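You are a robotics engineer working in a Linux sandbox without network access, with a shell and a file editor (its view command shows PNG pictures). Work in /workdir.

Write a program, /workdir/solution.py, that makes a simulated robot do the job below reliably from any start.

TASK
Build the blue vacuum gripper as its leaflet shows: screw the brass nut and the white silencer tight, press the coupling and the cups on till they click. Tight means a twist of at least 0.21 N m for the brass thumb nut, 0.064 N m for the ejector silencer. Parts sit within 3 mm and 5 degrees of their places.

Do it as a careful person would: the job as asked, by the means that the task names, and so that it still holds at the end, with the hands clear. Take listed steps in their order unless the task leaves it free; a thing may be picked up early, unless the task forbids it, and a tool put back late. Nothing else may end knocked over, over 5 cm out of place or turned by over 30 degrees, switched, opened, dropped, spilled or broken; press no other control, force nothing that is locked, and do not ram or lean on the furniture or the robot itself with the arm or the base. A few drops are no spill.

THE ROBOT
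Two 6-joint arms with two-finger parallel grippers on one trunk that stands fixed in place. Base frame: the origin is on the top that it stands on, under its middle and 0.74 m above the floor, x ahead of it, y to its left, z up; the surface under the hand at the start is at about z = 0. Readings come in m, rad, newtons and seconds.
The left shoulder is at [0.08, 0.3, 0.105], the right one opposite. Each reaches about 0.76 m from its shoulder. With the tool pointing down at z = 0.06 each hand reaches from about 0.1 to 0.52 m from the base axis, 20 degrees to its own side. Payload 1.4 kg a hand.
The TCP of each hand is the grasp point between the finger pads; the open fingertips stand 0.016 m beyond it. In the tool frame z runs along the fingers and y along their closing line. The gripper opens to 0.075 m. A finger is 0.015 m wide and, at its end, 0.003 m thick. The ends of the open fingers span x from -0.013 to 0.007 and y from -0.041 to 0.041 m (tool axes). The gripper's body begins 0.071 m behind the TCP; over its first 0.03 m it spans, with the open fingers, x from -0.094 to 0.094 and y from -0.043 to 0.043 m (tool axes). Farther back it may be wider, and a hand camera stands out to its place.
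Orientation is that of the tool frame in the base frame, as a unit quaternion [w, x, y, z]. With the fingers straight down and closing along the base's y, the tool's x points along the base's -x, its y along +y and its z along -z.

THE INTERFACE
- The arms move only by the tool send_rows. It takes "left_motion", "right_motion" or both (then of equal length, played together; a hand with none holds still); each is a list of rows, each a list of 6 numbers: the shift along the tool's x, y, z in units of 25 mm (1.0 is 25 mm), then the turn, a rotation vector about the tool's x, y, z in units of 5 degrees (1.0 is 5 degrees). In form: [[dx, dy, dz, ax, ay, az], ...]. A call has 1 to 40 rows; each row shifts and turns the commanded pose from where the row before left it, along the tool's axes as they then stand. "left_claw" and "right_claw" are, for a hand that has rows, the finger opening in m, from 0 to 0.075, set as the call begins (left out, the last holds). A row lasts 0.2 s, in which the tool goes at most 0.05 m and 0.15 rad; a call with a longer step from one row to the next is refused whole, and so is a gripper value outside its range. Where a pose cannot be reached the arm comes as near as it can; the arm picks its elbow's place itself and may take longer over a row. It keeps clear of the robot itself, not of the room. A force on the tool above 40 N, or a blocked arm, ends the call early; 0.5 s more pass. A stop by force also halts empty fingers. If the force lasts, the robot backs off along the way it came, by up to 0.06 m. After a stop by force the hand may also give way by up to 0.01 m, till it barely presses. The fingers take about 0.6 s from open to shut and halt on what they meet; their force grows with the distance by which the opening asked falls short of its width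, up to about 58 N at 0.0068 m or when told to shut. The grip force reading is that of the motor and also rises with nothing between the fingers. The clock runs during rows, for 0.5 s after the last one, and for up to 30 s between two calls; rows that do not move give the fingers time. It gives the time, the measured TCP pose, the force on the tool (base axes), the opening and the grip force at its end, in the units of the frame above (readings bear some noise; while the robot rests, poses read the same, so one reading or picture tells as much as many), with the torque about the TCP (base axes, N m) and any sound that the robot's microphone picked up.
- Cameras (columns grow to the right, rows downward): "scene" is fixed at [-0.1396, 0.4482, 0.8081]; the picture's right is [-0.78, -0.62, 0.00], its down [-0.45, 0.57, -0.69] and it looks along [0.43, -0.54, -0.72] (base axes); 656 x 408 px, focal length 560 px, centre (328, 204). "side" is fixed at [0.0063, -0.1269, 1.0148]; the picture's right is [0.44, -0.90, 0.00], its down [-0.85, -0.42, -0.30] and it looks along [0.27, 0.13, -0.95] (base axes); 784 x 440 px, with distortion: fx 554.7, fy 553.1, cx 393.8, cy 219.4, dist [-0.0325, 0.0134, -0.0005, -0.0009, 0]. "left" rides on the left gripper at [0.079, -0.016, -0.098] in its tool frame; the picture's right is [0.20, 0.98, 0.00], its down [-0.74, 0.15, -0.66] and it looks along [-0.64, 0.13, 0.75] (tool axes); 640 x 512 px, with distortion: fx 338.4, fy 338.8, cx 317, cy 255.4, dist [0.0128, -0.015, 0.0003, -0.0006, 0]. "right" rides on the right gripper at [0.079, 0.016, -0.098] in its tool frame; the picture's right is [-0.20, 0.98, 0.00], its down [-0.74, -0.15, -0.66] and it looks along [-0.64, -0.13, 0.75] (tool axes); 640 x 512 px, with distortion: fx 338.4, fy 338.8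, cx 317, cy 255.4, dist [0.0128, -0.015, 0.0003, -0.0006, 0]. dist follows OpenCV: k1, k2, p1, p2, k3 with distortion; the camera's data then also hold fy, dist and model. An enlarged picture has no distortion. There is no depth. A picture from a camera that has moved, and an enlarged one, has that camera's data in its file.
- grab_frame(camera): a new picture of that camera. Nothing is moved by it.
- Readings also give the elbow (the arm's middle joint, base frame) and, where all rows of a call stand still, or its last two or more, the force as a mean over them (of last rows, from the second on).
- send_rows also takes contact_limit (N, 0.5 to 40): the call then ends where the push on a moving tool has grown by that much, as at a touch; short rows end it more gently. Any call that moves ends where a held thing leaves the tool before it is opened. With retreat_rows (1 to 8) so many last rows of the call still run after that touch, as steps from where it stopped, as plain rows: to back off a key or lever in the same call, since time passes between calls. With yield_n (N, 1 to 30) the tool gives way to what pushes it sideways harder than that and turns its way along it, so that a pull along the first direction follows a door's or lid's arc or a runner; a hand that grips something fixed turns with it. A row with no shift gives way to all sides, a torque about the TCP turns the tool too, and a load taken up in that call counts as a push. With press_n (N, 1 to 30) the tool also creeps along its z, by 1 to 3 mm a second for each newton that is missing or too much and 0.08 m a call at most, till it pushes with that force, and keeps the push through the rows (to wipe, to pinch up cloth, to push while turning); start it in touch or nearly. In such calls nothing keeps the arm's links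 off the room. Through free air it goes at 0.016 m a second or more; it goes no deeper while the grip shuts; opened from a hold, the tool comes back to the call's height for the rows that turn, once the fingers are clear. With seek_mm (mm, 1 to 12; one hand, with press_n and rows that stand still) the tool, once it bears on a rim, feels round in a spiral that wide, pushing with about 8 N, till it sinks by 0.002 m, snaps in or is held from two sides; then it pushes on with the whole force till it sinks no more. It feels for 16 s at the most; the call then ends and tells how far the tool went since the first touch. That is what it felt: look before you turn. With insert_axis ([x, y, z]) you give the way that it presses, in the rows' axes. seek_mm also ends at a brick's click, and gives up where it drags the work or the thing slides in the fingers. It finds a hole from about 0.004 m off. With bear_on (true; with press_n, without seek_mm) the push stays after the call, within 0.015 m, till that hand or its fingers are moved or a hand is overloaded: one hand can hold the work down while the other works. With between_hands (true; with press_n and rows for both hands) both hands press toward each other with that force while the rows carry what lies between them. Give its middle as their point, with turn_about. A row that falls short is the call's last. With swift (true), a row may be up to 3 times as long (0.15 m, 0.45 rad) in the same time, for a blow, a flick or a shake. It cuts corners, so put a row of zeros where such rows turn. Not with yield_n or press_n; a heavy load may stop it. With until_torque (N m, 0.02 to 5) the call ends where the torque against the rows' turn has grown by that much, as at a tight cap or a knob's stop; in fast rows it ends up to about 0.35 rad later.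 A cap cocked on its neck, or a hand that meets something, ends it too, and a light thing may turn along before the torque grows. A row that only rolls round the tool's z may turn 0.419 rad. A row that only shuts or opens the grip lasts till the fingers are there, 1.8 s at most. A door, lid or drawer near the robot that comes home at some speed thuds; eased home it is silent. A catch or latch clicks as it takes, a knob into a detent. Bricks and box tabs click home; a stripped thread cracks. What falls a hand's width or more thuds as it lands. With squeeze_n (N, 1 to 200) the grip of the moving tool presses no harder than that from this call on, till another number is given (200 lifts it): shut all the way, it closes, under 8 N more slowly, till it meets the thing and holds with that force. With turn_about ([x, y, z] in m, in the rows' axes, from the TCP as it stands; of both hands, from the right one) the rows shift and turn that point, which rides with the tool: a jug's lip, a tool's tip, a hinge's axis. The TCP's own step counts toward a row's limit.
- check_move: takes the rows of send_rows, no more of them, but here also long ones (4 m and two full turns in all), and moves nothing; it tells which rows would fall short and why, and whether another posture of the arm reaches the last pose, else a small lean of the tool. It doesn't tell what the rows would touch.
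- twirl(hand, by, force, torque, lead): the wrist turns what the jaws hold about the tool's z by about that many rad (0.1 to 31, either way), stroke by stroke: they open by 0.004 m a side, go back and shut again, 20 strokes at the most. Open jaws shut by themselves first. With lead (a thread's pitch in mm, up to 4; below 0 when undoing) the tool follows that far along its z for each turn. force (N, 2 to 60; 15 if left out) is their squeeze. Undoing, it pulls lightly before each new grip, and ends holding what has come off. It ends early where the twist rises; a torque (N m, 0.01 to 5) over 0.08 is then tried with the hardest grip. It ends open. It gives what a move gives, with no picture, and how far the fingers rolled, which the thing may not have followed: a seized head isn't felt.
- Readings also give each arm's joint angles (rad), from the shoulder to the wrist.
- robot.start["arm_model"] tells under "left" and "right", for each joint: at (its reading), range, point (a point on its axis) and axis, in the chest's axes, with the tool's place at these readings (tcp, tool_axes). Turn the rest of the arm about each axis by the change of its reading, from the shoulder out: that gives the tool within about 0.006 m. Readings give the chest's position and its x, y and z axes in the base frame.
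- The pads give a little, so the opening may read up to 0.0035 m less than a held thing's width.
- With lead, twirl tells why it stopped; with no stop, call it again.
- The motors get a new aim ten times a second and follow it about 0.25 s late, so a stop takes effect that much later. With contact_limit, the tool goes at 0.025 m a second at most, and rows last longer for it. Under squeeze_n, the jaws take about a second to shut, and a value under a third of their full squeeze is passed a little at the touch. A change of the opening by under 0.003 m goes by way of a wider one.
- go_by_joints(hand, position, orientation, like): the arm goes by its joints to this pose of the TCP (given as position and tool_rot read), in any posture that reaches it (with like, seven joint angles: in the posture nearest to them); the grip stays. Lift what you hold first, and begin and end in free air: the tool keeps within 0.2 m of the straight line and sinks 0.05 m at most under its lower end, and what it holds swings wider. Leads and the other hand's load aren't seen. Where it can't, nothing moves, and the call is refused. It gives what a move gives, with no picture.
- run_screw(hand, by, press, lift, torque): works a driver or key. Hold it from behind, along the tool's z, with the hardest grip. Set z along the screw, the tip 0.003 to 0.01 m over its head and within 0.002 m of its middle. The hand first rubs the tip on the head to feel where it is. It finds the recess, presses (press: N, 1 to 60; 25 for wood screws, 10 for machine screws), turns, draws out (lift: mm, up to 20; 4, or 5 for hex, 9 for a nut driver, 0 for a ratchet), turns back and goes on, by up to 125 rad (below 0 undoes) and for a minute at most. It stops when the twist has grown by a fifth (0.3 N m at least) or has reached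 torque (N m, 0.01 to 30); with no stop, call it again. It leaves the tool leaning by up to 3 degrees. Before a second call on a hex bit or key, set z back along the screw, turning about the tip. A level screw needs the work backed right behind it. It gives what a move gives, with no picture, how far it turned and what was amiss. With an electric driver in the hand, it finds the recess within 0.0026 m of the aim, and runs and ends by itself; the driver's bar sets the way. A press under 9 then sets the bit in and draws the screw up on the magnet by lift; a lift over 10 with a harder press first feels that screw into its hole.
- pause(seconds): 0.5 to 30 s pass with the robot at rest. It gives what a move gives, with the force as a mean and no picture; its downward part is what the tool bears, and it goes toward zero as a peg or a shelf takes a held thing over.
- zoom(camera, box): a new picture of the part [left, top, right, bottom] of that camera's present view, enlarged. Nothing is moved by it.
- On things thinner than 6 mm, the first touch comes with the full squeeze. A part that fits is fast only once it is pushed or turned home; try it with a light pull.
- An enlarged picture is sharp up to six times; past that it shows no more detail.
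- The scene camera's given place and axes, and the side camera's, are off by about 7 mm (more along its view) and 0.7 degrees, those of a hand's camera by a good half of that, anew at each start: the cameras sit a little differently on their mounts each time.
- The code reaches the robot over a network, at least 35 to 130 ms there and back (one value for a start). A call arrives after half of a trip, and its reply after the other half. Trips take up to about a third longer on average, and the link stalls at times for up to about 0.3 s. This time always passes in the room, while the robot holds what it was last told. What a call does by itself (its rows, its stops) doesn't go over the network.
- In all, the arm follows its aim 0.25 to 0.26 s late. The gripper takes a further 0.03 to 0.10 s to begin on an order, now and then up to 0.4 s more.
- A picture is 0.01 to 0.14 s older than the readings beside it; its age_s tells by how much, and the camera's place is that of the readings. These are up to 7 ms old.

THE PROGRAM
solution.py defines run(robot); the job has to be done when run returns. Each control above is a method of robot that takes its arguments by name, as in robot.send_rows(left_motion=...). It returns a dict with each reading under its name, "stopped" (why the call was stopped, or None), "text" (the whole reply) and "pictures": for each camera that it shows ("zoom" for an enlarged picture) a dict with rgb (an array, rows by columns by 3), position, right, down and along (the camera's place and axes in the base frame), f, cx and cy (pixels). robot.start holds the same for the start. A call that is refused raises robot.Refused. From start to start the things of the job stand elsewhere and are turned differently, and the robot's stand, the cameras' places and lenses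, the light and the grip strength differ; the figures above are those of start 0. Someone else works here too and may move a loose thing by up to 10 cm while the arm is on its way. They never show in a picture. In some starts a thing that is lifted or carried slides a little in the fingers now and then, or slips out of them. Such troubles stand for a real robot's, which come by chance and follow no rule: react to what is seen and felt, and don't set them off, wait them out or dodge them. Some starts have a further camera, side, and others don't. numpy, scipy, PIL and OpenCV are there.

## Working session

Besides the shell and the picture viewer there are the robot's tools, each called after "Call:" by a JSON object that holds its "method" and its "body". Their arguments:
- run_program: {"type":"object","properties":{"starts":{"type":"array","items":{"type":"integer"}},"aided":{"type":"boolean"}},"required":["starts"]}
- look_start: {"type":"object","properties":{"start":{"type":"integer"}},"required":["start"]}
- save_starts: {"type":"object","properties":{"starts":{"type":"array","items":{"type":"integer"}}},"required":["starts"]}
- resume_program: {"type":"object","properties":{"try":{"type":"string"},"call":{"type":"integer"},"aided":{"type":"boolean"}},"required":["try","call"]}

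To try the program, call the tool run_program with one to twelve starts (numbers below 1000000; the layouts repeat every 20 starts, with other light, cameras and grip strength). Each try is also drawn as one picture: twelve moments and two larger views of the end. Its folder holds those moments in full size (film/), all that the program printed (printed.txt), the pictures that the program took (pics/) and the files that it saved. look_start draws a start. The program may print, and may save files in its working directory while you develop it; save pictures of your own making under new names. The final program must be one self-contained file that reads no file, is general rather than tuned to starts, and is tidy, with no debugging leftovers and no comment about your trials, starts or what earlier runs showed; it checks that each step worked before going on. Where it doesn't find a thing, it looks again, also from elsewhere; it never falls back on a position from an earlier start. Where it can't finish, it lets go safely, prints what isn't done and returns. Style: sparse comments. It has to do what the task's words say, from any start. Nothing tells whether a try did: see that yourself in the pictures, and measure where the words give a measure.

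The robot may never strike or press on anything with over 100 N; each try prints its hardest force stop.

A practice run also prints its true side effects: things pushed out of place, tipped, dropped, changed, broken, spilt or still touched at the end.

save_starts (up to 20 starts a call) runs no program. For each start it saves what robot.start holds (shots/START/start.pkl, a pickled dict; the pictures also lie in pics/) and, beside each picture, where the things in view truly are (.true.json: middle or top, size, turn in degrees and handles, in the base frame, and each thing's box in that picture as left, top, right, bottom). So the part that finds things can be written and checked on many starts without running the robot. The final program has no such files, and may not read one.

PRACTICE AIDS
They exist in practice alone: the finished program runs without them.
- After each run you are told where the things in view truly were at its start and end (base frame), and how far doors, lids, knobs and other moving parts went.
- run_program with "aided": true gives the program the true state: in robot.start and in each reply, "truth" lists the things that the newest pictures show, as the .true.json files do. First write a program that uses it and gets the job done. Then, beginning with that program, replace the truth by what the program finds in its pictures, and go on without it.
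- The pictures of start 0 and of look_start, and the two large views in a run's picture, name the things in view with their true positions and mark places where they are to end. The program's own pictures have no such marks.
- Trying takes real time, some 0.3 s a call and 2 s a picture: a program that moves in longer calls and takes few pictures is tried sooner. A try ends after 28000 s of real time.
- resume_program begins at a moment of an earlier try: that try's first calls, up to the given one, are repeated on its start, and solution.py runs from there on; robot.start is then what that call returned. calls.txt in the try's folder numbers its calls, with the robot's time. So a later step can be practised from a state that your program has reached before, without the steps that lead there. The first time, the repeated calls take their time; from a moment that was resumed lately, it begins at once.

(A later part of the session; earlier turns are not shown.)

```bash
cd /workdir; ls; ls runs; wc -l dev/*.py; grep -v '^  ' runs/010_start0/log.txt | head -150
```

```text
dev
pics
runs
shots
solution.py
start0
tmp
002_start0
003_start0
004_start0
004_start20
005_start0
006_start0
006_start1
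006_start2
006_start4
007_start1
007_start2
007_start6
007_start7
007_start8
007_start9
008_start1
008_start2
008_start6
008_start7
008_start8
008_start9
009_start0
009_start3
010_start0
    8 dev/build.py
   19 dev/cam0.py
    8 dev/dbg.py
   43 dev/debug.py
   24 dev/e1.py
   29 dev/e2.py
   15 dev/e3.py
   45 dev/e4.py
   43 dev/fit0.py
   50 dev/kin0.py
  294 dev/p1_geom.py
  306 dev/p2_vision.py
  295 dev/p3_arm.py
  288 dev/p4_cell.py
  266 dev/p5_job.py
   12 dev/sheet.py
 1745 total
[8 #7] seat right [-1.1 -0.   7.1 -1.5  0.2 -0.4] 0.807
[8 #8] body right 0.82 218 [ 3.4 13.4 -0.8  5.2 30.7  8.9]
[13 #10] body right 0.83 315 [ 1.7 -2.7  0.8 -5.2  7.2 -0. ]
[13 #11] observe right 675 ['rac0', 'pla0', 'cup0', 'cou0']
[22 #13] body right 0.83 298 [-0.  -1.1 -0.1 -3.8 13.4 -2.1]
[22 #14] observe right 635 ['rac0', 'pla0', 'cup0', 'cup0', 'cou0']
[22 #14] calibrated right [ -0.1 -10.9   1.  -10.7  17.9  16.8   0.    0.   -0.5  -2.   -3.6  -0.   -1.2  -0.2   7.   -2.3   0.8  -1. ] [339.7 -55.9  45.2  -0.2   8.5  -7. ]
[36 #17] seat left [-1.7 -2.4  2.6 -0.4 -1.6  2.6] 0.917
[36 #18] body left 0.91 333 [-8.2 15.2 -7.1 27.4 69.6 -2. ]
[36 #19] observe left 581 ['rac0', 'pla0', 'cup0', 'cup0', 'cou0', 'sil0', 'cou0']
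[44 #21] body left 0.89 334 [-0.3 -1.1 -0.  -1.9 -2.6  0.4]
[44 #22] observe left 548 ['rac0', 'pla0', 'cup0', 'cup0', 'cou0', 'sil0', 'cou0']
[51 #24] body left 0.89 323 [-0.9 -0.8  1.4  2.   1.5  1.4]
[51 #25] observe left 516 ['rac0', 'pla0', 'cup0', 'cup0', 'cou0', 'sil0', 'cou0', 'ste0']
[51 #25] calibrated left [  8.6 -14.8   7.7 -50.3  40.9  -0.5   0.8   0.2  -0.8   3.7  -5.5  -0.5  -1.8  -2.5   2.6  -0.7  -1.4   2.1] [339.7 -55.9  45.2  -0.2   8.5  -7. ]
[59 #27] observe left 343 ['rac0', 'pla0', 'cup0', 'cup0', 'cou0', 'sil0', 'cou0', 'ste0', 'cup0', 'nut0', 'ste0', 'ste0', 'ste0']
[69 #30] observe right 281 ['rac0', 'pla0', 'cup0', 'cup0', 'cou0', 'sil0', 'cou0', 'ste0', 'cup0', 'nut0', 'ste0', 'ste0', 'ste0']
[80 #33] observe left 249 ['rac0', 'pla0', 'cup0', 'cup0', 'cou0', 'sil0', 'cou0', 'ste0', 'cup0', 'nut0', 'ste0', 'ste0', 'ste0']
[87 #35] observe left 229 ['rac0', 'pla0', 'cup0', 'cup0', 'cou0', 'sil0', 'cou0', 'ste0', 'cup0', 'nut0', 'ste0', 'ste0', 'ste0']
[93 #37] observe left 199 ['rac0', 'pla0', 'cup0', 'cup0', 'cou0', 'sil0', 'cou0', 'ste0', 'cup0', 'nut0', 'ste0', 'ste0', 'ste0', 'sil0']
[102 #40] observe right 174 ['rac0', 'pla0', 'cup0', 'cup0', 'cou0', 'sil0', 'cou0', 'ste0', 'cup0', 'nut0', 'ste0', 'ste0', 'ste0', 'sil0']
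[108 #42] observe right 137 ['rac0', 'pla0', 'cup0', 'cup0', 'sil0', 'cou0', 'ste0', 'cup0', 'nut0', 'ste0', 'ste0', 'ste0', 'sil0', 'cup0']
[108 #42] LOOSE rack [381.6 137.    9. ]mm 0 0 0.927
[108 #42] LOOSE plate [ 416.5 -282.5    6. ]mm 0 60 1.04
[108 #42] LOOSE cup [436.6 -25.2  12. ]mm 0 0 1.14
[108 #42] LOOSE cup [463.6 -85.4  12. ]mm 0 0 0.845
[108 #42] LOOSE silencer [ 253.9 -100.2   14.5]mm 0 0 1.26
[108 #42] LOOSE coupling [ 294.  -236.9   12. ]mm 0 0 1.1
[108 #42] LOOSE stem [238.9   8.5  23.5]mm 0 0 1.24
[108 #42] LOOSE cup [ 153.8 -109.2   12. ]mm 0 0 1.72
[108 #42] LOOSE nut [128.4  18.5   7.5]mm 0 0 1.06
[108 #42] LOOSE stem [328.2 215.6  23.5]mm 0 0 1.26
[108 #42] LOOSE stem [246.4 181.8  23.5]mm 0 0 1.16
[108 #42] LOOSE stem [229.5  85.9  23.5]mm 0 0 0.899
[108 #42] LOOSE silencer [355.7  99.2  14.5]mm 0 0 0.594
[108 #42] LOOSE cup [ 466.5 -141.5   12. ]mm 0 0 0.855
[108 #42] card [ 167. -237.  -45.] [362. 191. 225.]
[108 #42] card [ -55. -849.  -45.] [ 140. -386.  225.]
[108 #42] card [147. 371. -45.] [342. 869. 225.]
[108 #42] plans [(np.float64(3.3), 'right', 0, 1), (np.float64(3.7), 'left', 0, 2), (np.float64(3.7), 'left', 0, 2), (np.float64(3.5), 'right', 0, 1)]
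[118 #45] observe left 135 ['rac0', 'pla0', 'cup0', 'cup0', 'sil0', 'cou0', 'ste0', 'cup0', 'nut0', 'ste0', 'ste0', 'ste0', 'cup0']
[118 #46] part stem 0.72 105 [330.5 218.5   1.1]mm [  0.1   0.2   1.1   0.8 -14.    0. ] axis [-14.   -0.8]
[126 #52] part stem 0.74 110 [331.1 219.5   1.6]mm [ 0.7  1.1  0.5  2.4 -9.6  0. ] axis [-23.5  -3.2]
[126 #52] in tool [ -0.6   2.   -1.2 -10.7 -24.8   3.7]
[131 #55] held stem 0.67 42 [-0.   0.  34.6]mm [-0.1  0.  -0.  -1.1  2.8 -0. ] axis [19.9 -1.1]
[136 #59] held stem 0.62 38 [-0.1  0.1 34.5]mm [-0.1  0.  -0.1 -1.3 -7.4 -0. ] axis [27.3 -2.4]
[136 #59] body left 0.82 112 [ -1.4  -0.2   0.5 -10.7  14.5  -4.3]
[136 #59] align stem [-0.8  2.   1.7 19.2  4.2 -0.1] seen-nominal [-0.6 -0.3  0.3]mm
[142 #66] held stem 0.65 39 [-0.1  0.1 34.4]mm [ 0.04  0.   -0.09 -0.77 -0.38 -0.01] axis [27.7 -3.1]
[142 #66] body left 0.86 114 [-0.5 -0.1  0.7 -8.3 11.5 -2.7]
[142 #66] align stem [-0.1 -0.1  1.5 -0.5 -5.9 -0. ] seen-nominal [-0.3 -0.1  0.4]mm
[143 #67] push 8 [ 0.  -1.9 11.2 -9.6  0.3  0.6] F [-1.2  0.8  0.1] None None
[144 #68] push 4 [  0.1  -1.9   9.8 -11.4  -0.4   0.7] F [ 1.5 -1.8  3.6] None None
[146 #69] push 0 [  0.3  -1.8   9.6 -17.2   3.7   3.2] F [ 2.3 -1.9  6.2] None None
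[147 #70] push -2 [  0.2  -1.9   9.4 -17.9   5.5   3.1] F [ 3.9 -3.1  8. ] None None
[148 #71] push -4 [  0.2  -2.1   9.4 -20.4   6.6   3. ] F [ 4.3 -2.9  8.8] None None
[152 #75] body left 0.79 114 [ 0.1  0.6  0.3 -4.2  7.7 -0.1]
[152 #75] FITTED stem 2 0.09 [ 3.2 -1.1  0.4  2.4  3.   0. ]
[152 #75] plans [(np.float64(4.0), 'left', 0, 0), (np.float64(4.0), 'left', 0, 0), (np.float64(4.0), 'left', 0, 0)]
[160 #78] observe left 135 ['rac0', 'pla0', 'cup0', 'cup0', 'sil0', 'cou0', 'ste0', 'cup0', 'nut0', 'ste0', 'ste0', 'cup0']
[160 #79] part stem 0.66 95 [234.4  87.9   1.2]mm [-0.   0.1  1.2 -8.8 -9.2 -0. ] axis [-9.2  8.8]
[170 #86] part stem 0.74 110 [234.9  88.    1.8]mm [ 0.4  0.   0.6 -5.8 -8.  -0. ] axis [-17.3  14.6]
[170 #86] in tool [  0.6   1.6  -1.2  -3.9 -18.7  -2.1]
[174 #89] held stem 0.67 42 [ 1.2  0.1 33.5]mm [ 0.41  0.06  0.16 -0.76 -0.09 -0.01] axis [19.7 -0.8]
[181 #92] held stem 0.68 42 [ 1.3  0.1 33.4]mm [ 0.06  0.05 -0.04 -1.49 -0.66 -0.01] axis [20.4 -2.2]
[181 #92] body left 0.87 77 [-0.9  0.3 -1.8 14.6  5.7  0.2]
[181 #92] align stem [  1.   -0.5  10.   -3.3 -11.9   0. ] seen-nominal [-0.7  0.2 -1. ]mm
[187 #99] held stem 0.68 43 [ 1.4  0.2 33.4]mm [ 0.1  0.1 -0.  -2.1  1.4 -0. ] axis [18.9 -4.3]
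[187 #99] body left 0.78 62 [-0.1  0.2 -1.8 15.6 -3.7 -0.7]
[187 #99] align stem [-3.6  2.  -1.2  6.   8.2 -0. ] seen-nominal [-0.   0.2 -0.8]mm
[192 #106] held stem 0.71 46 [ 1.4  0.2 33.4]mm [ 0.04  0.02  0.02 -1.2   1.29 -0.01] axis [17.7 -5.5]
[192 #106] body left 0.84 72 [ 0.5  0.6 -0.8 12.5 -1.7  1.5]
[192 #106] align stem [-0.69  0.85 -1.22 -0.95  0.3   0.01] seen-nominal [ 0.4  0.6 -0.2]mm
[197 #113] held stem 0.66 42 [ 1.4  0.2 33.3]mm [-0.   0.  -0.1 -0.7 -3.  -0. ] axis [20.6 -6.2]
[197 #113] body left 0.82 71 [-0.3 -0.2 -0.8  5.6  2.1 -0.4]
[197 #113] align stem [  3.3  -1.1   1.   -5.9 -19.1   0. ] seen-nominal [-0.3 -0.1 -0.5]mm
[203 #120] held stem 0.67 43 [ 1.5  0.2 33.3]mm [ 0.1   0.03 -0.06 -1.08  1.39 -0.01] axis [19.3 -7.3]
[203 #120] body left 0.81 67 [-0.9 -0.3 -1.  11.5  3.  -0.6]
[203 #120] align stem [-1.1  0.8  1.5  1.1  3.3 -0. ] seen-nominal [-0.7 -0.2 -0.5]mm
[209 #127] push 8 [ 0.6 -1.8 11.7 -8.3 -7.7 -0.4] F [ 2.8 -2.   2.6] None None
[210 #128] push 4 [  0.5  -1.7  11.5 -13.4 -10.6  -2.1] F [ 4.5 -3.3  4.2] None None
[211 #129] push 0 [  0.4  -1.7  11.4 -14.3 -13.3  -2. ] F [ 5.6 -3.8  6.5] None None
[212 #130] push -2 [  0.2  -1.3  11.1 -19.3 -20.6   0. ] F [ 4.3 -2.6  5.8] None None
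[213 #131] push -4 [  0.4  -1.1  11.  -21.6 -24.3  -4.3] F [ 4.7 -3.1  6.8] None None
[217 #135] body left 0.93 80 [-0.7 -0.3 -0.7 17.4 -5.2 -1.2]
[217 #135] FITTED stem 0 0.77 [ 0.1  0.2 -0.3 -2.2 -8.5  0.1]
[217 #135] plans [(np.float64(5.6), 'left', 20, 3), (np.float64(5.6), 'left', 20, 3)]
[225 #138] observe left 135 ['rac0', 'pla0', 'cup0', 'cup0', 'sil0', 'cou0', 'ste0', 'cup0', 'nut0', 'ste0', 'cup0']
[225 #139] part stem 0.64 97 [239.5   5.5   1.3]mm [ -0.2   0.2   1.3 -14.1  -4.7  -0. ] axis [-4.7 14.1]
[232 #144] part stem 0.65 103 [240.3   4.5   1.1]mm [ 0.7 -1.  -0.2 -3.1 -2.7 -0. ] axis [-7.4 17.3]
[232 #144] in tool [ -1.    0.8   0.6   2.8 -20.8  -2.3]
[237 #147] held stem 0.61 53 [ 9.   0.1 34.4]mm [  0.2   0.1  -0.4   0.2 -12.5  -0. ] axis [-312.6    0.2]
[240 #150] held stem 0.61 43 [ 9.   0.1 34. ]mm [ -0.1  -0.1  -0.4  -0.6 -12.7   0.1] axis [-300.5   -0.3]
[240 #150] body left 0.79 103 [ 0.5 -1.8  0.2 -2.4 -3.  -5.6]
[240 #150] align stem [ -1.   -0.4   6.1 -12.6  -8.8   0.1] seen-nominal [ 0.2 -1.3  0. ]mm
[246 #157] held stem 0.57 49 [ 9.1  0.1 33.9]mm [ 0.1 -0.  -0.1 -1.5 -1.9  0.2] axis [-298.7   -1.9]
[246 #157] body left 0.79 91 [ 1.4 -1.1  0.3 -5.1 -4.2 -5.5]
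[246 #157] align stem [-2.7  0.4 -2.3  3.2  5.  -0. ] seen-nominal [ 0.8 -0.8  0.2]mm
[251 #164] held stem 0.61 51 [ 9.3  0.1 33.7]mm [ 0.2   0.01 -0.14 -0.93 -0.09  0.11] axis [-298.6   -2.8]
[251 #164] body left 0.82 102 [ 0.4 -1.2 -0.3 -1.3 -2.3 -4.8]
[251 #164] align stem [-0.6 -1.6  1.2 -4.2 -0.2  0. ] seen-nominal [ 0.2 -1.  -0.4]mm
[256 #171] held stem 0.55 48 [ 9.3  0.1 33.5]mm [ 0.   0.  -0.2 -1.4 -5.7  0.2] axis [-293.2   -4.1]
[256 #171] body left 0.84 102 [ 1.5 -0.1 -0.2 -4.  -3.3 -3.8]
[256 #171] align stem [ -0.2  -3.1  -2.  -10.4  -5.6   0.1] seen-nominal [ 1.1 -0.1 -0.1]mm
[261 #178] held stem 0.59 49 [ 9.3  0.1 33.5]mm [ 0.  -0.  -0.  -1.  -1.7  0.1] axis [-291.5   -5.1]
[261 #178] body left 0.81 100 [ 1.1 -0.2  0.1 -2.7 -2.  -2.5]
[261 #178] align stem [-0.1 -0.3  1.7 -5.9 -2.3  0. ] seen-nominal [ 0.8 -0.2  0.2]mm
[262 #179] push 8 [ 1.5  1.9 10.9 -3.5 -3.9  3.4] F [ 1.4 -3.3  1.5] None None
[264 #180] push 4 [ 2.2  1.   3.5 -4.6 -5.6  3.6] F [ 3.  -5.1  1.7] None None
[265 #181] push 0 [ 2.   0.7  0.6 -4.6 -5.6  3.6] F [ 2.9 -4.2  1.5] None None
[266 #182] push -2 [ 2.2  0.8 -1.  -4.6 -5.6  3.6] F [ 1.  -1.8  1.8] None None
[267 #183] push -4 [ 2.1  0.8 -1.1 -6.2 -4.6  3.3] F [ 4.3 -6.6  4.4] None None
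[271 #187] body left 0.89 108 [ 2.1  0.5 -0.5 -4.1 -1.7  2.7]
[271 #187] FITTED stem 3 0.7 [-0.   0.  -0.6 -3.  -5.3 -0. ]
[271 #187] plans [(np.float64(5.6), 'left', 20, 1)]
[275 #190] observe left 118 ['rac0', 'pla0', 'cup0', 'cup0', 'sil0', 'cou0', 'cup0', 'nut0', 'ste0', 'cup0', 'cou90']
[275 #191] part stem 0.67 102 [251.5 185.2   2.1]mm [  0.8   0.6   2.1  -2.2 -12.4   0. ] axis [-12.4   2.2]
[285 #200] part stem 0.67 107 [252.1 185.1   2.1]mm [ 0.6 -0.1 -0.  -2.6 -4.5 -0. ] axis [-16.9   4.8]
[285 #200] in tool [ 2.8  1.2  2.6 -5.7 -3.8  2.5]
[289 #203] held stem 0.46 47 [12.7  0.2 36.4]mm [ 0.4  0.2  0.4 -0.6 13.8  0.1] axis [-352.4   -0.6]
[295 #207] held stem 0.49 50 [12.7  0.3 36.8]mm [-0.1  0.1  0.3  0.5  9.5 -0.1] axis [-361.3   -0. ]
[295 #207] body left 0.79 80 [-0.5  0.3  0.4  1.4  6.9  1.7]
[295 #207] align stem [-0.9  0.5 -1.5 18.7 17.4 -0.3] seen-nominal [-0.6  0.2  0.3]mm
[300 #214] held stem 0.59 60 [12.6  0.5 37. ]mm [-0.1  0.1  0.3 -1.5  6.3  0.2] axis [-367.1   -1.5]
[300 #214] body left 0.76 82 [-0.4 -0.3  0.5 -0.9  6.  -0.6]
[300 #214] align stem [ 0.2 -1.5 -3.9  1.5  5.5 -0. ] seen-nominal [-0.4 -0.2  0.4]mm
[305 #221] held stem 0.6 61 [12.7  0.5 37.1]mm [ 0.1  0.1  0.  -0.6  3.6  0.1] axis [-370.4   -2.1]
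[305 #221] body left 0.76 84 [-0.6 -0.1  0.2  0.5  6.5 -0. ]
[305 #221] align stem [-0.4 -1.4 -0.1  0.9  2.  -0. ] seen-nominal [-0.6 -0.1  0.1]mm
[310 #228] held stem 0.55 49 [12.7  0.5 36.9]mm [ 0.  -0.  -0.2 -0.9 -1.7  0.1] axis [-368.8   -3. ]
[310 #228] body left 0.77 92 [ 1.4  1.4  0.9 -1.4  6.4  3.5]
[310 #228] align stem [  0.   -4.1   1.8 -14.5  -5.4   0.1] seen-nominal [1.4 1.3 0.9]mm
[316 #235] held stem 0.61 54 [12.9  0.4 36.3]mm [ 0.2 -0.1 -0.5  0.3 -2.3 -0. ] axis [-366.7   -2.6]
[316 #235] body left 0.75 90 [0.4 0.4 0.6 0.6 5.5 0.9]
[316 #235] align stem [ 0.5  1.7  2.5  1.6 -1.5 -0. ] seen-nominal [0.4 0.4 0.4]mm
[322 #242] push 8 [ 1.7 -1.5  8.2 -4.7 -2.6 -1.3] F [-4.5  6.8 -3.3] None None
[323 #243] push 4 [ 1.4 -2.2  8.5 -7.2 -3.9 -1.5] F [ 5.  -6.1  3.7] None None
[324 #244] push 0 [  1.6  -1.9   8.3 -10.2  -7.4  -2.1] F [ 4.7 -5.6  5.1] None None
[325 #245] push -2 [  1.4  -2.2   8.2 -12.7  -8.8  -2.4] F [ 1.3 -0.9  3.6] None None
[326 #246] push -4 [  1.6  -2.2   8.1 -15.5 -10.   -0.7] F [ 4.1 -4.9  6.7] None None
[330 #250] body left 0.81 85 [-0.5  0.1  0.1  5.1  4.4  2.9]
[330 #250] FITTED stem 1 0.18 [1.4 1.3 1.2 6.9 1.1 0.1]
[330 #250] plans [None]
[330 #250] Traceback (most recent call last):
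ValueError: max() iterable argument is empty

[330 #250] cpu 96.3
```

```bash
cd /workdir; cat dev/p1_geom.py
```

```text
"""Builds the four-cup vacuum gripper: stems, clamp plate, nut, coupling, silencer, cups."""
from dataclasses import dataclass

import cv2
import numpy as np
from scipy.spatial import ConvexHull
from scipy.spatial.transform import Rotation

MM = 1e-3
DEG = np.pi / 180
UP = np.array([0.0, 0.0, 1.0])
SIDEWAYS = np.array([0.0, 1.0, 0.0])


class Trouble(Exception):
    """A step did not work and may be tried again."""


# ---------------------------------------------------------------- frames (most take stacks too)

SKEW = np.cross(np.eye(3), np.eye(3)[:, None]).reshape(3, 9)


def norm(vector):
    return np.sqrt(np.square(vector).sum(-1))


def unit(vector):
    return vector / np.maximum(norm(vector), 1e-12)[..., None]


def skew(vector):
    return (vector @ SKEW).reshape(np.shape(vector)[:-1] + (3, 3))


def cross(a, b):
    return (skew(a) @ np.asarray(b)[..., None])[..., 0]


def rot(vector):
    angle = np.maximum(norm(vector), 1e-9)[..., None, None]
    k = skew(vector) / angle
    return np.eye(3) + np.sin(angle) * k + (1 - np.cos(angle)) * k @ k


def rotvec(turn):
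    sine = turn.reshape(turn.shape[:-2] + (9,)) @ SKEW.T / 2
    size = np.maximum(norm(sine), 1e-12)
    return sine * (np.arctan2(size, (np.trace(turn, axis1=-2, axis2=-1) - 1) / 2) / size)[..., None]


def squared(axes):
    """The turn nearest to three rounded axes."""
    u, _, v = np.linalg.svd(np.array(axes).T)
    return u @ v


def swing(a, b):
    """The shortest turn that takes direction a to direction b."""
    axis = cross(a, b)
    return rot(unit(axis) * np.arctan2(norm(axis), np.dot(a, b)))


def frame(position=(0, 0, 0), turn=np.eye(3)):
    pose = np.zeros(np.broadcast_shapes(np.shape(position)[:-1], turn.shape[:-2]) + (4, 4))
    pose[..., :3, :3], pose[..., :3, 3], pose[..., 3, 3] = turn, position, 1
    return pose


def spun(angle, axis=UP):
    return frame(turn=rot(np.multiply.outer(angle, axis)))


def inverse(pose):
    turn = pose[..., :3, :3].swapaxes(-1, -2)
    return frame(-(turn @ pose[..., :3, 3:])[..., 0], turn)


def apply(pose, points):
    points = np.asarray(points, float)
    origin = pose[..., None, :3, 3] if pose.ndim > 2 and points.ndim > 1 else pose[..., :3, 3]
    return points @ pose[..., :3, :3].swapaxes(-1, -2) + origin


def nudged(pose, step):
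    """The pose shifted by step[:3] and turned about its origin by step[3:], in base axes."""
    return frame(pose[..., :3, 3] + step[..., :3], rot(step[..., 3:]) @ pose[..., :3, :3])


def shifted(pose, shift):
    return frame(pose[..., :3, 3] + shift, pose[..., :3, :3])


def difference(pose, origin):
    turn = pose[..., :3, :3] @ origin[..., :3, :3].swapaxes(-1, -2)
    return np.concatenate([pose[..., :3, 3] - origin[..., :3, 3], rotvec(turn)], -1)


def lean(pose):
    return np.arccos(np.clip(pose[..., 2, 2], -1, 1))


def heading(pose):
    return np.arctan2(pose[..., 1, 0], pose[..., 0, 0])


def flat_distance(a, b):
    return norm(a[..., :2, 3] - b[..., :2, 3])


def hand_pose(position, yaw, tilt=0.0):
    """Fingers down, the camera looking along yaw; a positive tilt points the fingers that way too."""
    return frame(position) @ spun(yaw) @ spun(np.pi - tilt, SIDEWAYS)


def grid(*ranges):
    return [values.ravel() for values in np.meshgrid(*ranges, indexing='ij')]


# ---------------------------------------------------------------- shapes

def line_edge(a, b, spacing=3 * MM):
    """An edge is rows of point and tangent."""
    count = max(2, int(norm(b - a) / spacing))
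    share = (np.arange(count)[:, None] + 0.5) / count
    return np.c_[a + share * (b - a), np.tile(unit(b - a), (count, 1))]


def circle_edge(centre, radius, count=0):
    count = count or int(np.clip(radius / MM * 4, 12, 48))
    a = np.arange(count) * 2 * np.pi / count
    return np.c_[centre + radius * np.c_[np.cos(a), np.sin(a), 0 * a], -np.sin(a), np.cos(a), 0 * a]


class Block:
    """A convex solid."""

    def __init__(self, corners, edges=None, colour=None):
        self.corners = np.array(corners, float)
        self.planes = np.unique(ConvexHull(self.corners).equations.round(9), axis=0)
        self.centre = self.corners.mean(0)
        self.reach = norm(self.corners - self.centre).max()
        self.height = self.corners[:, 2].max()
        self.lines = edges
        self.pieces = [(self.corners, colour)]

    def gap(self, points):
        return (points @ self.planes[:, :3].T + self.planes[:, 3]).max(-1)

    def contains(self, points):
        return self.gap(points) < -0.2 * MM

    def edges(self, eye):
        return self.lines

    def rests(self):
        return spun(np.arange(0, 180, 10) * DEG)


def box(x, y, z, holes=(), colour=None):
    """A box from ranges in mm, with the outline of its top and of the holes (x, y, radius) in it."""
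    ring = np.array([(x[0], y[0], z[1]), (x[1], y[0], z[1]), (x[1], y[1], z[1]), (x[0], y[1], z[1])]) * MM
    edges = [line_edge(ring[i - 1], ring[i]) for i in range(4)]
    edges += [circle_edge(np.array([a, b, z[1]]) * MM, r * MM) for a, b, r in holes]
    return Block(np.r_[ring, ring - UP * (z[1] - z[0]) * MM], np.vstack(edges), colour)


class Lathe:
    """A solid of revolution: its profile is (radius, height) in mm, from the foot up."""

    def __init__(self, profile, rims=(), marks=(), colours=((np.inf, None),)):
        self.radii, self.heights = np.array(profile, float).T * MM
        self.radius, self.height = self.radii.max(), self.heights[-1]
        self.centre = UP * self.height / 2
        self.reach = np.hypot(self.radius, self.height / 2)
        rings = [(self.radii[i], self.heights[i]) for i in rims] + [(r * MM, z * MM) for r, z in marks]
        self.rings = [circle_edge(UP * z, r) for r, z in rings]
        self.steps = np.flatnonzero(np.diff(self.heights) > 0)
        self.pieces = []
        for i in self.steps:
            ends = [circle_edge(UP * self.heights[k], self.radii[k], 20)[:, :3] for k in (i, i + 1)]
            colour = next(name for top, name in colours if self.heights[i] < top * MM - 1e-6)
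            self.pieces.append((np.vstack(ends), colour))
        self.corners = np.vstack([points for points, _ in self.pieces])

    def gap(self, points):
        i, z = self.steps, points[..., 2:]
        out = norm(points[..., :2])[..., None] - np.maximum(self.radii[i], self.radii[i + 1])
        over = np.maximum(self.heights[i] - z, z - self.heights[i + 1])
        return (np.hypot(np.maximum(out, 0), np.maximum(over, 0)) + np.minimum(np.maximum(out, over), 0)).min(-1)

    def contains(self, points):
        z = points[..., 2]
        inside = norm(points[..., :2]) < np.interp(z, self.heights, self.radii) - 0.1 * MM
        return inside & (z > self.heights[0] + 0.1 * MM) & (z < self.height - 0.1 * MM)

    def edges(self, eye):
        found = list(self.rings)
        for i in np.flatnonzero(np.diff(self.heights) > 1.9 * MM):
            (r0, r1), (z0, z1) = self.radii[i:i + 2], self.heights[i:i + 2]
            cosine = (r0 + (r1 - r0) / (z1 - z0) * (eye[2] - z0)) / max(np.hypot(*eye[:2]), 1e-6)
            if abs(cosine) < 0.95:
                for angle in np.arctan2(eye[1], eye[0]) + np.arccos(cosine) * np.array([1, -1]):
                    out = np.array([np.cos(angle), np.sin(angle), 0])
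                    found.append(line_edge(out * r0 + UP * z0, out * r1 + UP * z1, MM))
        return np.vstack(found)

    def rests(self):
        """The poses in which it can lie with its middle over the origin, the upright one first."""
        section = np.r_[np.c_[self.radii, self.heights], np.c_[-self.radii, self.heights]] - self.centre[1:]
        hull, poses = ConvexHull(section), []
        for ends, (out, along, offset) in sorted(zip(hull.simplices, hull.equations), key=lambda side: side[1][1]):
            span = section[ends] @ [-along, out]
            if out > -1e-6 and span.min() < 0 < span.max() and np.ptp(span) > 7 * MM:
                pose = frame(-offset * UP) @ spun(np.arctan2(out, -along), SIDEWAYS) @ frame(-self.centre)
                poses += list(spun(np.arange(0, 360, 15 if out > 0.1 else 360) * DEG) @ pose)
        return np.array(poses)


class Balls:
    def __init__(self, centres, radii):
        self.centres, self.radii = centres, radii
        self.centre = centres.mean(0)
        self.reach = (norm(centres - self.centre) + radii).max()
        shell = unit(np.array(grid(*[(-1, 0, 1)] * 3)).T)
        self.pieces = [(centre + 1.05 * radius * shell, None) for centre, radius in zip(centres, radii)]

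    def gap(self, points):
        return (norm(points[..., None, :] - self.centres) - self.radii).min(-1)


@dataclass(eq=False)
class Thing:
    name: str
    shape: object
    pose: np.ndarray
    score: float = 0.0

    @property
    def middle(self):
        return apply(self.pose, self.shape.centre)

    @property
    def top(self):
        return apply(self.pose, self.shape.corners)[:, 2].max()

    def at(self, pose):
        return Thing(self.name, self.shape, pose, self.score)


def clearance(points, radii, things, most=30 * MM):
    """For each set of balls, the least gap to the things or to the mat."""
    gaps = np.minimum(points[..., 2] - radii + 4 * MM, most)
    for thing in things:
        near = norm(points - thing.middle) < thing.shape.reach + radii + most
        if near.any():
            gap = thing.shape.gap(apply(inverse(thing.pose), points[near])) - np.broadcast_to(radii, near.shape)[near]
            gaps[near] = np.minimum(gaps[near], gap)
    return gaps.min(-1)


SOCKETS = [(x, y) for x in (17, -17) for y in (45, -45)]
PORT_Y = 86
BODY_TOP = 45 * MM

SHAPES = {
    'stem': Lathe([(4, 0), (5, 1), (5, 10), (9, 10), (9, 16), (6, 16), (6, 35), (4.8, 39), (3.5, 39), (3.5, 45.7),
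                   (2.3, 47)], rims=(1, 3, 4, 7), marks=[(1.5, 47)], colours=[(99, 'brass')]),
    'plate': box((-28, 28), (-58, 58), (3, 9), [(x, y, 6.5) for x, y in SOCKETS] + [(0, 0, 4.5)], 'pale'),
    'nut': Lathe([(8, 0), (8, 5), (14.7, 5), (14.7, 15)], rims=(2, 3), marks=[(4.4, 15)], colours=[(99, 'brass')]),
    'coupling': Lathe([(8.3, 0), (8.3, 20), (7.3, 20), (7.3, 23.3), (6.6, 24)], rims=(0, 1, 2, 3),
                      marks=[(2.9, 24)], colours=[(20, 'dark'), (99, 'blue')]),
    'silencer': Lathe([(8.8, 0), (8.8, 10), (8.5, 10), (8.5, 27), (7.3, 29)], rims=(0, 2, 4),
                      colours=[(10, 'dark'), (99, 'pale')]),
    'cup': Lathe([(9, 0), (9, 10), (12.5, 14), (12.5, 15), (9, 19), (13, 23), (13, 24)], rims=(0, 2, 5, 6),
                 colours=[(99, 'orange')]),
    'rack': box((-40, 40), (-40, 40), (0, 18), colour='pale'),
}
RESTS = {name: shape.rests() for name, shape in SHAPES.items()}

# The body and what stands around it, in the frame of the middle of the body's top.
BODY = [
    Thing('body', box((-33, 33), (-100, 100), (-20, 0), [(x, y, 5.4) for x, y in SOCKETS]), frame()),
    Thing('stud', Lathe([(3.9, 0), (3.9, 23.5), (3, 25)], rims=(2,)), frame()),
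    Thing('nipple', Lathe([(9.5, 0), (9.5, 3), (4, 3), (4, 11.5), (2.7, 13)], marks=[(1.9, 13)]),
          frame([0, PORT_Y * MM, 0])),
    Thing('port', Lathe([(9.5, 0), (9.5, 3), (3.9, 3), (3.9, 9), (3, 11)], rims=(4,)), frame([0, -PORT_Y * MM, 0])),
]
SURROUNDINGS = [Thing('fixture', shape, frame()) for shape in (
    box((-51, 51), (-70, 70), (-45, -34)), box((-28, 28), (-28, 28), (-34, -20)),
    box((-250, 190), (345, 900), (-45, 10)), box((-500, -30), (-900, -372), (-45, 35)))]
LEAFLETS = [(176, -233, 187), (-38, -870, -425), (180, 420, 860)]  # foot and ends; each may stand to one side
TAPES = np.array([-323, 311]) * MM
POLE = Thing('pole', Lathe([(50, 0), (50, 40), (42, 40), (42, 85), (24, 85), (24, 900)]), frame())
```

```bash
cd /workdir; cat dev/p5_job.py; cat dev/debug.py
```

```text
# ---------------------------------------------------------------- the job

@dataclass
class Kind:
    grip: float  # height on the part where the pads close, mm
    width: float  # its width there, mm
    entry: float  # how far over its seat it first meets its mate, mm
    seats: list  # where its foot ends up on the body, mm
    tilt: float = 31  # how far the hand may lean while fitting it, degrees


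PART = {
    'stem': Kind(26, 12, 10, [(x, y, -10) for x, y in SOCKETS]),
    'plate': Kind(8.5, 56, 34, [(0, 0, 3)]),
    'nut': Kind(10.5, 29.4, 13, [(0, 0, 12)], tilt=1),
    'coupling': Kind(13, 16.6, 10, [(0, PORT_Y, 3)]),
    'silencer': Kind(19, 17, 8, [(0, -PORT_Y, 3)], tilt=1),
    'cup': Kind(19, 26, 8, [(x, y, 29) for x, y in SOCKETS]),
}
PAD = np.array([0.7, 0, 9]) * MM  # the middle of the pads' ends, in the tool frame
HOVER = 7 * MM


@dataclass
class Plan:
    cost: float
    arm: Arm
    grasp: np.ndarray
    rise: float
    goal: np.ndarray
    seat: int = None


class Job(Bench):

    # -- planning

    def opening(self, name):
        return min(PART[name].width * MM + 14 * MM, WIDEST)

    def rate(self, arm, tools, rise, things, opening, load=None):
        """The cost of working at each of these tool poses, coming from that far above."""
        cost = np.full(len(tools), np.inf)
        q = arm.joints_for(shifted(tools[:, None], np.outer([0, 0.5, 1], UP) * rise), margin=0.04)
        ok = np.flatnonzero(reachable(q).all(1))
        if len(ok):
            gap = arm.gaps(q[ok], things, opening, load).min(1)
            spare = np.minimum(q[ok] - arm.limits[:, 0], arm.limits[:, 1] - q[ok]).min(1)
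            cost[ok] = np.where(gap > 1.5 * MM, 12 * MM / gap.clip(MM, 14 * MM) + 0.15 * q[ok, 0, 5] ** 2
                                + 0.1 / spare.min(1).clip(0.04, 0.2), np.inf)
        return cost

    def grasps(self, thing, tilts):
        """Tool poses for taking the part where it lies."""
        point, axis = apply(thing.pose, UP * PART[thing.name].grip * MM), thing.pose[:3, 2]
        if thing.name == 'plate':
            yaws = heading(thing.pose) + np.array([-90, 90]) * DEG
        elif abs(axis[2]) < 0.7:
            yaws = np.arctan2(axis[1], axis[0]) + np.array([0, np.pi])
        else:
            yaws = np.arange(-180, 180, 15) * DEG
        tools = hand_pose(point, *grid(yaws, np.array(tilts) * DEG)) @ frame(-PAD)
        low = apply(tools, finger_section(0))[..., 2].min(1)
        return shifted(tools, np.outer(np.maximum(1.5 * MM - low, 0), UP))

    def placings(self, name, target, hold):
        spins = np.array([0, np.pi]) if name == 'plate' else np.arange(0, 360, 15) * DEG
        return target @ spun(spins) @ inverse(hold)

    def seat_pose(self, name, seat):
        return self.body @ frame(np.array(PART[name].seats[seat]) * MM)

    def free_seats(self, name):
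        return [k for k in range(len(PART[name].seats)) if not any(
            thing.name == name and flat_distance(self.body @ thing.pose, self.seat_pose(name, k)) < 10 * MM
            for thing in self.fitted)]

    def best_placing(self, arm, name, hold, seats):
        """The cheapest (cost, tool pose, seat) for fitting a part that is held so."""
        kind, options = PART[name], []
        for seat in seats:
            tools = self.placings(name, self.seat_pose(name, seat), hold)
            cost = self.rate(arm, tools, kind.entry * MM + HOVER, self.obstacles(arm), kind.width * MM + 8 * MM)
            options.append((cost.min(), tools[cost.argmin()], seat))
        return min(options, key=lambda option: option[0])

    def plan(self, thing):
        """The best way to take a part straight to a seat, or None."""
        kind, best = PART[thing.name], None
        for arm in self.arms:
            for tilt in (0, 10, 20, 30):
                if tilt > kind.tilt or best is not None and best.cost < 2 + tilt / 10:
                    continue
                tools = self.grasps(thing, [tilt])
                rise = thing.top + 10 * MM - apply(tools[0], finger_section(0))[:, 2].min()
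                things = [other for other in self.obstacles(arm, thing) if other.name not in ('arm', 'finger', 'camera')]
                cost = self.rate(arm, tools, rise, things, self.opening(thing.name))
                if np.isfinite(cost.min()):
                    grasp = tools[cost.argmin()]
                    more, goal, seat = self.best_placing(arm, thing.name, inverse(grasp) @ thing.pose, self.free_seats(thing.name))
                    total = cost.min() + more + tilt / 10
                    if np.isfinite(total) and (best is None or total < best.cost):
                        best = Plan(total, arm, grasp, rise, goal, seat)
        return best

    # -- taking a part

    def refine(self, arm, thing):
        """Fits a resting part in an enlarged picture; false if it isn't there."""
        view = arm.look(thing.middle, 2 * thing.shape.reach + 0.025)
        others = arm.fingers() + [other for other in self.fixtures() + self.loose if other is not thing]
        turn = 6 * DEG if thing.name == 'plate' or 0.5 < lean(thing.pose) < 2.6 else 1e-4
        spread = (5 * MM, 5 * MM, 2 * MM, 0.7 * DEG, 0.7 * DEG, turn)
        fit = fit_pose([view], [thing], others, 6 * MM, spread, 3 * MM if turn > DEG else 1.5 * MM)
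        fit = fit_pose([view], [thing.at(fit.pose)], others, 0, spread, 1 * MM)
        show(view, 'part', [thing.at(fit.pose)], others, f'{fit.support:.2f}')  #D
        note('part', thing.name, round(fit.support, 2), fit.count, fit.pose[:3, 3], difference(fit.pose, thing.pose) * 1e3, 'axis', fit.pose[:2, 2] * 1e3)  #D
        if fit.support > 0.4:
            thing.pose, thing.score = fit.pose, 4.0
        return fit.support > 0.4

    def pick(self, thing, plan):
        arm, opening = plan.arm, self.opening(thing.name)
        hold = inverse(plan.grasp) @ thing.pose
        self.park(self.other(arm))
        self.travel(arm, arm.joints_for(shifted(plan.grasp, UP * plan.rise)), opening)
        before = thing.middle
        self.observe(arm, arm.look())
        if thing not in self.loose or norm(thing.middle - before) > 15 * MM or not self.refine(arm, thing):
            raise Trouble(f'the {thing.name} is not where it was seen')
        grasp = thing.pose @ inverse(hold)
        if thing.name != 'plate':
            grasp = shifted(plan.grasp, thing.middle - before)
        arm.settle(shifted(grasp, UP * plan.rise), 1.5 * MM)
        arm.move(grasp, step=0.012)
        arm.settle(grasp, 0.7 * MM)
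        self.refine(arm, thing)  #D
        note('in tool', difference(inverse(arm.tool()) @ thing.pose, hold) * 1e3)  #D
        arm.grip(0, 25, wait=7)
        if abs(arm.width - PART[thing.name].width * MM + 1.5 * MM) > 3.5 * MM:
            arm.grip(opening)
            arm.move(shifted(grasp, UP * plan.rise))
            raise Trouble(f'the fingers missed the {thing.name}')
        hold = inverse(arm.tool()) @ thing.pose
        self.loose.remove(thing)
        arm.held = thing.at(self.centred(thing.name, hold))
        arm.move(shifted(arm.tool(), UP * 0.02), step=0.01)
        self.see_held(arm, arm.look(apply(arm.tool(), arm.held.middle), 2 * thing.shape.reach + 0.02))

    def centred(self, name, hold):
        """The pose in the hand that the closing pads leave a part in."""
        point = apply(hold, UP * PART[name].grip * MM)
        if name == 'plate':
            turn = swing(hold[:3, 0], SIDEWAYS * np.sign(hold[1, 0])) @ hold[:3, :3]
        else:
            axis = unit(hold[:3, 2] * [1, 0, 1])
            turn = np.c_[cross(SIDEWAYS, axis), SIDEWAYS, axis]
        return frame(point * [1, 0, 1], turn) @ frame(-UP * PART[name].grip * MM)

    def see_held(self, arm, view):
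        """Fits the held part in a picture, in the tool frame."""
        world, view.pose = view.pose, inverse(arm.tool()) @ view.pose
        fingers = arm.fingers(frame())
        spread = (2 * MM, 0.3 * MM, 2 * MM, 0.5 * DEG, 3 * DEG, 0.3 * DEG)
        fit = fit_pose([view], [arm.held], fingers, 0, spread, 1.5 * MM)
        show(view, 'held', [arm.held.at(fit.pose)], fingers, f'{fit.support:.2f}')  #D
        note('held', arm.held.name, round(fit.support, 2), fit.count, fit.pose[:3, 3], difference(fit.pose, arm.held.pose) * 1e3, 'axis', fit.pose[:2, 2] * 1e3)  #D
        view.pose = world
        if fit.support > 0.4:
            arm.held = arm.held.at(fit.pose)
        return fit.support > 0.4

    # -- fitting a part

    def align(self, arm, seat, rise):
        """Brings the held part to that height over its seat, by eye; gives the tool pose that seats it."""
        name = arm.held.name
        local = frame(np.array(PART[name].seats[seat]) * MM)
        for _ in range(5):
            view = arm.look(apply(self.body @ local, UP * 0.015), 0.15 if name == 'plate' else 0.085)
            self.see_held(arm, view)
            if self.sight_body(arm, view, [arm.held.at(arm.tool() @ arm.held.pose)]) is None:
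                raise Trouble('the body was not recognised')
            arm.calibrate(self.body)
            seen = arm.camera() @ arm.sightings[-1][1] @ local
            part = arm.tool() @ arm.held.pose
            spin = heading(inverse(self.body) @ part)
            spin = np.round(spin / np.pi) * np.pi if name == 'plate' else spin
            target = frame(seen[:3, 3], self.body[:3, :3]) @ spun(spin)
            miss = difference(part, shifted(target, UP * rise))
            note('align', name, miss * 1e3, 'seen-nominal', seen[:3, 3] - apply(self.body, local[:3, 3]))  #D
            goal = target @ inverse(arm.held.pose)
            if norm(miss[:2]) < 0.5 * MM and abs(miss[2]) < 2 * MM and norm(miss[3:]) < 1 * DEG:
                break
            arm.move(shifted(goal, UP * rise), step=0.01)
            arm.settle(shifted(goal, UP * rise), 0.35 * MM, point=arm.held.pose[:3, 3])
        return goal

    def release(self, arm, rise):
        arm.grip(min(arm.width + 9 * MM, WIDEST), wait=3)
        arm.held = None
        arm.move(shifted(arm.tool(), UP * rise), step=0.012)

    def inspect(self, arm, name, seat):
        """How the part lies on its seat: its pose in the body's frame and the fit's support."""
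        local = frame(np.array(PART[name].seats[seat]) * MM)
        thing = Thing(name, SHAPES[name], self.body @ local)
        view = arm.look(thing.middle, 0.15 if name == 'plate' else 0.085)
        body = self.sight_body(arm, view, [thing])
        body = self.body if body is None else body
        others = arm.fingers() + placed(BODY[:1] + self.fitted, body)
        fit = fit_pose([view], [thing.at(body @ local)], others, 4 * MM, (1 * MM, 1 * MM, 5 * MM, 2 * DEG, 2 * DEG, DEG), 1.5 * MM)
        show(view, 'fitted', [thing.at(fit.pose)], others, f'{fit.support:.2f}')  #D
        note('FITTED', name, seat, round(fit.support, 2), difference(inverse(body) @ fit.pose, local) * 1e3)  #D
        return inverse(body) @ fit.pose, fit.support

    def fit_part(self, name):
        self.survey(lambda: self.count(name) >= len(PART[name].seats))
        plans = [(self.plan(thing), thing) for thing in self.loose if thing.name == name]
        note('plans', [(round(p.cost, 1), p.arm.side, round(180 - lean(p.grasp) / DEG), p.seat) if p else None for p, _ in plans])  #D
        plan, thing = max([pair for pair in plans if pair[0]], key=lambda pair: pair[0].cost)
        arm, kind = plan.arm, PART[name]
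        self.pick(thing, plan)
        _, goal, seat = self.best_placing(arm, name, arm.held.pose, [plan.seat])
        self.travel(arm, arm.joints_for(shifted(goal, UP * (kind.entry * MM + HOVER))))
        goal = self.align(arm, seat, kind.entry * MM + 3 * MM)
        if name in ('nut', 'silencer'):
            return self.screw(arm, name, seat, goal)
        rise = kind.entry * MM + 3 * MM
        for z in list(np.arange(rise - 5 * MM, 0, -4 * MM)) + [0, -2 * MM, -4 * MM] + ([-6 * MM, -9 * MM, -12 * MM] if name in ('cup', 'coupling') else []):
            if z > 0 or arm.tool()[2, 3] - goal[2, 3] > 0.3 * MM or z > -5 * MM:
                arm.aim_to(shifted(goal, UP * z))
                note('push', z * 1e3, difference(arm.tool(), goal) * 1e3, 'F', arm.force * 1.0001, arm.reply['stopped'], arm.reply.get('sounds'))  #D
        arm.aim_to(arm.tool())
        self.release(arm, 0.03)
        pose, support = self.inspect(arm, name, seat)
        self.fitted.append(Thing(name, SHAPES[name], frame(np.array(kind.seats[seat]) * MM)))

    def screw(self, arm, name, seat, goal):
        raise Trouble('stop here')


def aim_to(self, goal):
    q = self.joints_for(goal, self.q, margin=0.003)
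    last = getattr(self, 'last', None)
    if last is None or last[1] is not self.aim:
        self.follow([q], wait=1)
    else:
        aim = self.aim + q - last[0]
        self.send(self.rows([aim]) + [STILL] * 2)
        self.aim = aim
    self.last = (q, self.aim)
Arm.aim_to = aim_to


def run(robot):
    job = Job(robot)
    job.start()
    want = dict(stem=4, cup=4, plate=1, nut=1, coupling=1, silencer=1, rack=1)
    print(job.survey(lambda: all(job.count(k) >= n for k, n in want.items())))
    for t in job.loose: note('LOOSE', t.name, t.middle, lean(t.pose) / DEG, heading(t.pose) / DEG, t.score)
    for c in job.leaflets: note('card', c.thing.shape.corners.min(0) * 1e3, c.thing.shape.corners.max(0) * 1e3)
    for name in ['stem'] * 4 + ['plate', 'nut']:
        job.fit_part(name)


# ---- debugging
import time as _time, pickle as _pickle, os as _os
np.set_printoptions(precision=1, suppress=True, linewidth=250)
_state = dict(n=0, t=0.0, calls=0, truth=None)
def note(*a, level=0):
    with open('log.txt', 'a') as f:
        f.write(f"{'  ' * level}[{_state['t']:.0f} #{_state['calls']}] " + ' '.join(
            (np.array2string(x * 1e3) + 'mm' if x.shape == (3,) and np.abs(x).max() < 0.8 and a[0] != '  moved' and a[0] != '  grip' else np.array2string(x, precision=2 if np.abs(x).max() < 1.5 else 1)) if isinstance(x, np.ndarray) else f'{x:.3g}' if isinstance(x, float) else str(x) for x in a) + '\n')
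_View = View.__init__
def _init(s, picture, pose=None):
    _View(s, picture, pose); s.pic = picture
View.__init__ = _init
def show(view, tag, things=(), others=(), text='', free=None, joined=False):
    im = (255 * (view.pic['rgb'][:, :, ::-1] / 255.) ** .7).astype(np.uint8).copy()
    if free is not None: im[~free] = im[~free] * 0.6 + np.array([40, 0, 40])
    for group in ([list(things)] if tag in ('body',) else [[t] for t in things]):
        if group:
            for p in outline(view, group, others)[1]: cv2.circle(im, tuple((p * 8).round().astype(int).tolist()), 6, (0, 0, 255), -1, 16, 3)
    _state['n'] += 1
    cv2.putText(im, f"{_state['n']} #{_state['calls']} {tag} {text}", (4, 24), 0, .8, (255, 0, 255), 2)
    cv2.imwrite(f"v{_state['n']:03d}_{tag}.jpg", im, [1, 88])
    if KEEP:
        d = {k: v for k, v in view.pic.items() if k != 'rgb'}; d['png'] = cv2.imencode('.webp', view.pic['rgb'], [64, 97])[1]
        _pickle.dump((d, view.pose, [(t.name, t.pose) for t in things], [(t.name, t.pose, t.shape.corners if t.name == 'finger' else None) for t in others]), open(f"v{_state['n']:03d}_{tag}.pkl", 'wb'))
KEEP = True
class Spy:
    def __init__(s, robot): s._r = robot; s.start = robot.start; s.Refused = robot.Refused
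    def __getattr__(s, name):
        def call(**k):
            r = getattr(s._r, name)(**k); _state['calls'] += 1; _state['t'] = r.get('t', _state['t'])
            if 'truth' in r: _state['truth'] = r['truth']
            with open('texts.txt', 'a') as f: f.write(f"#{_state['calls']} {name} { {a: (len(b) if a.endswith('motion') else b) for a, b in k.items()} } " + ' | '.join(l for l in r.get('text', '').split('\n') if not l.startswith(('left_', 'right_', 'chest', 't:'))) [:700] + '\n')
            return r
        return call
_run = run
def run(robot):
    t = _time.process_time()
    try: _run(Spy(robot))
    except Exception:
        import traceback; note(traceback.format_exc()); print(traceback.format_exc()[-900:])
    note('cpu', _time.process_time() - t)
```

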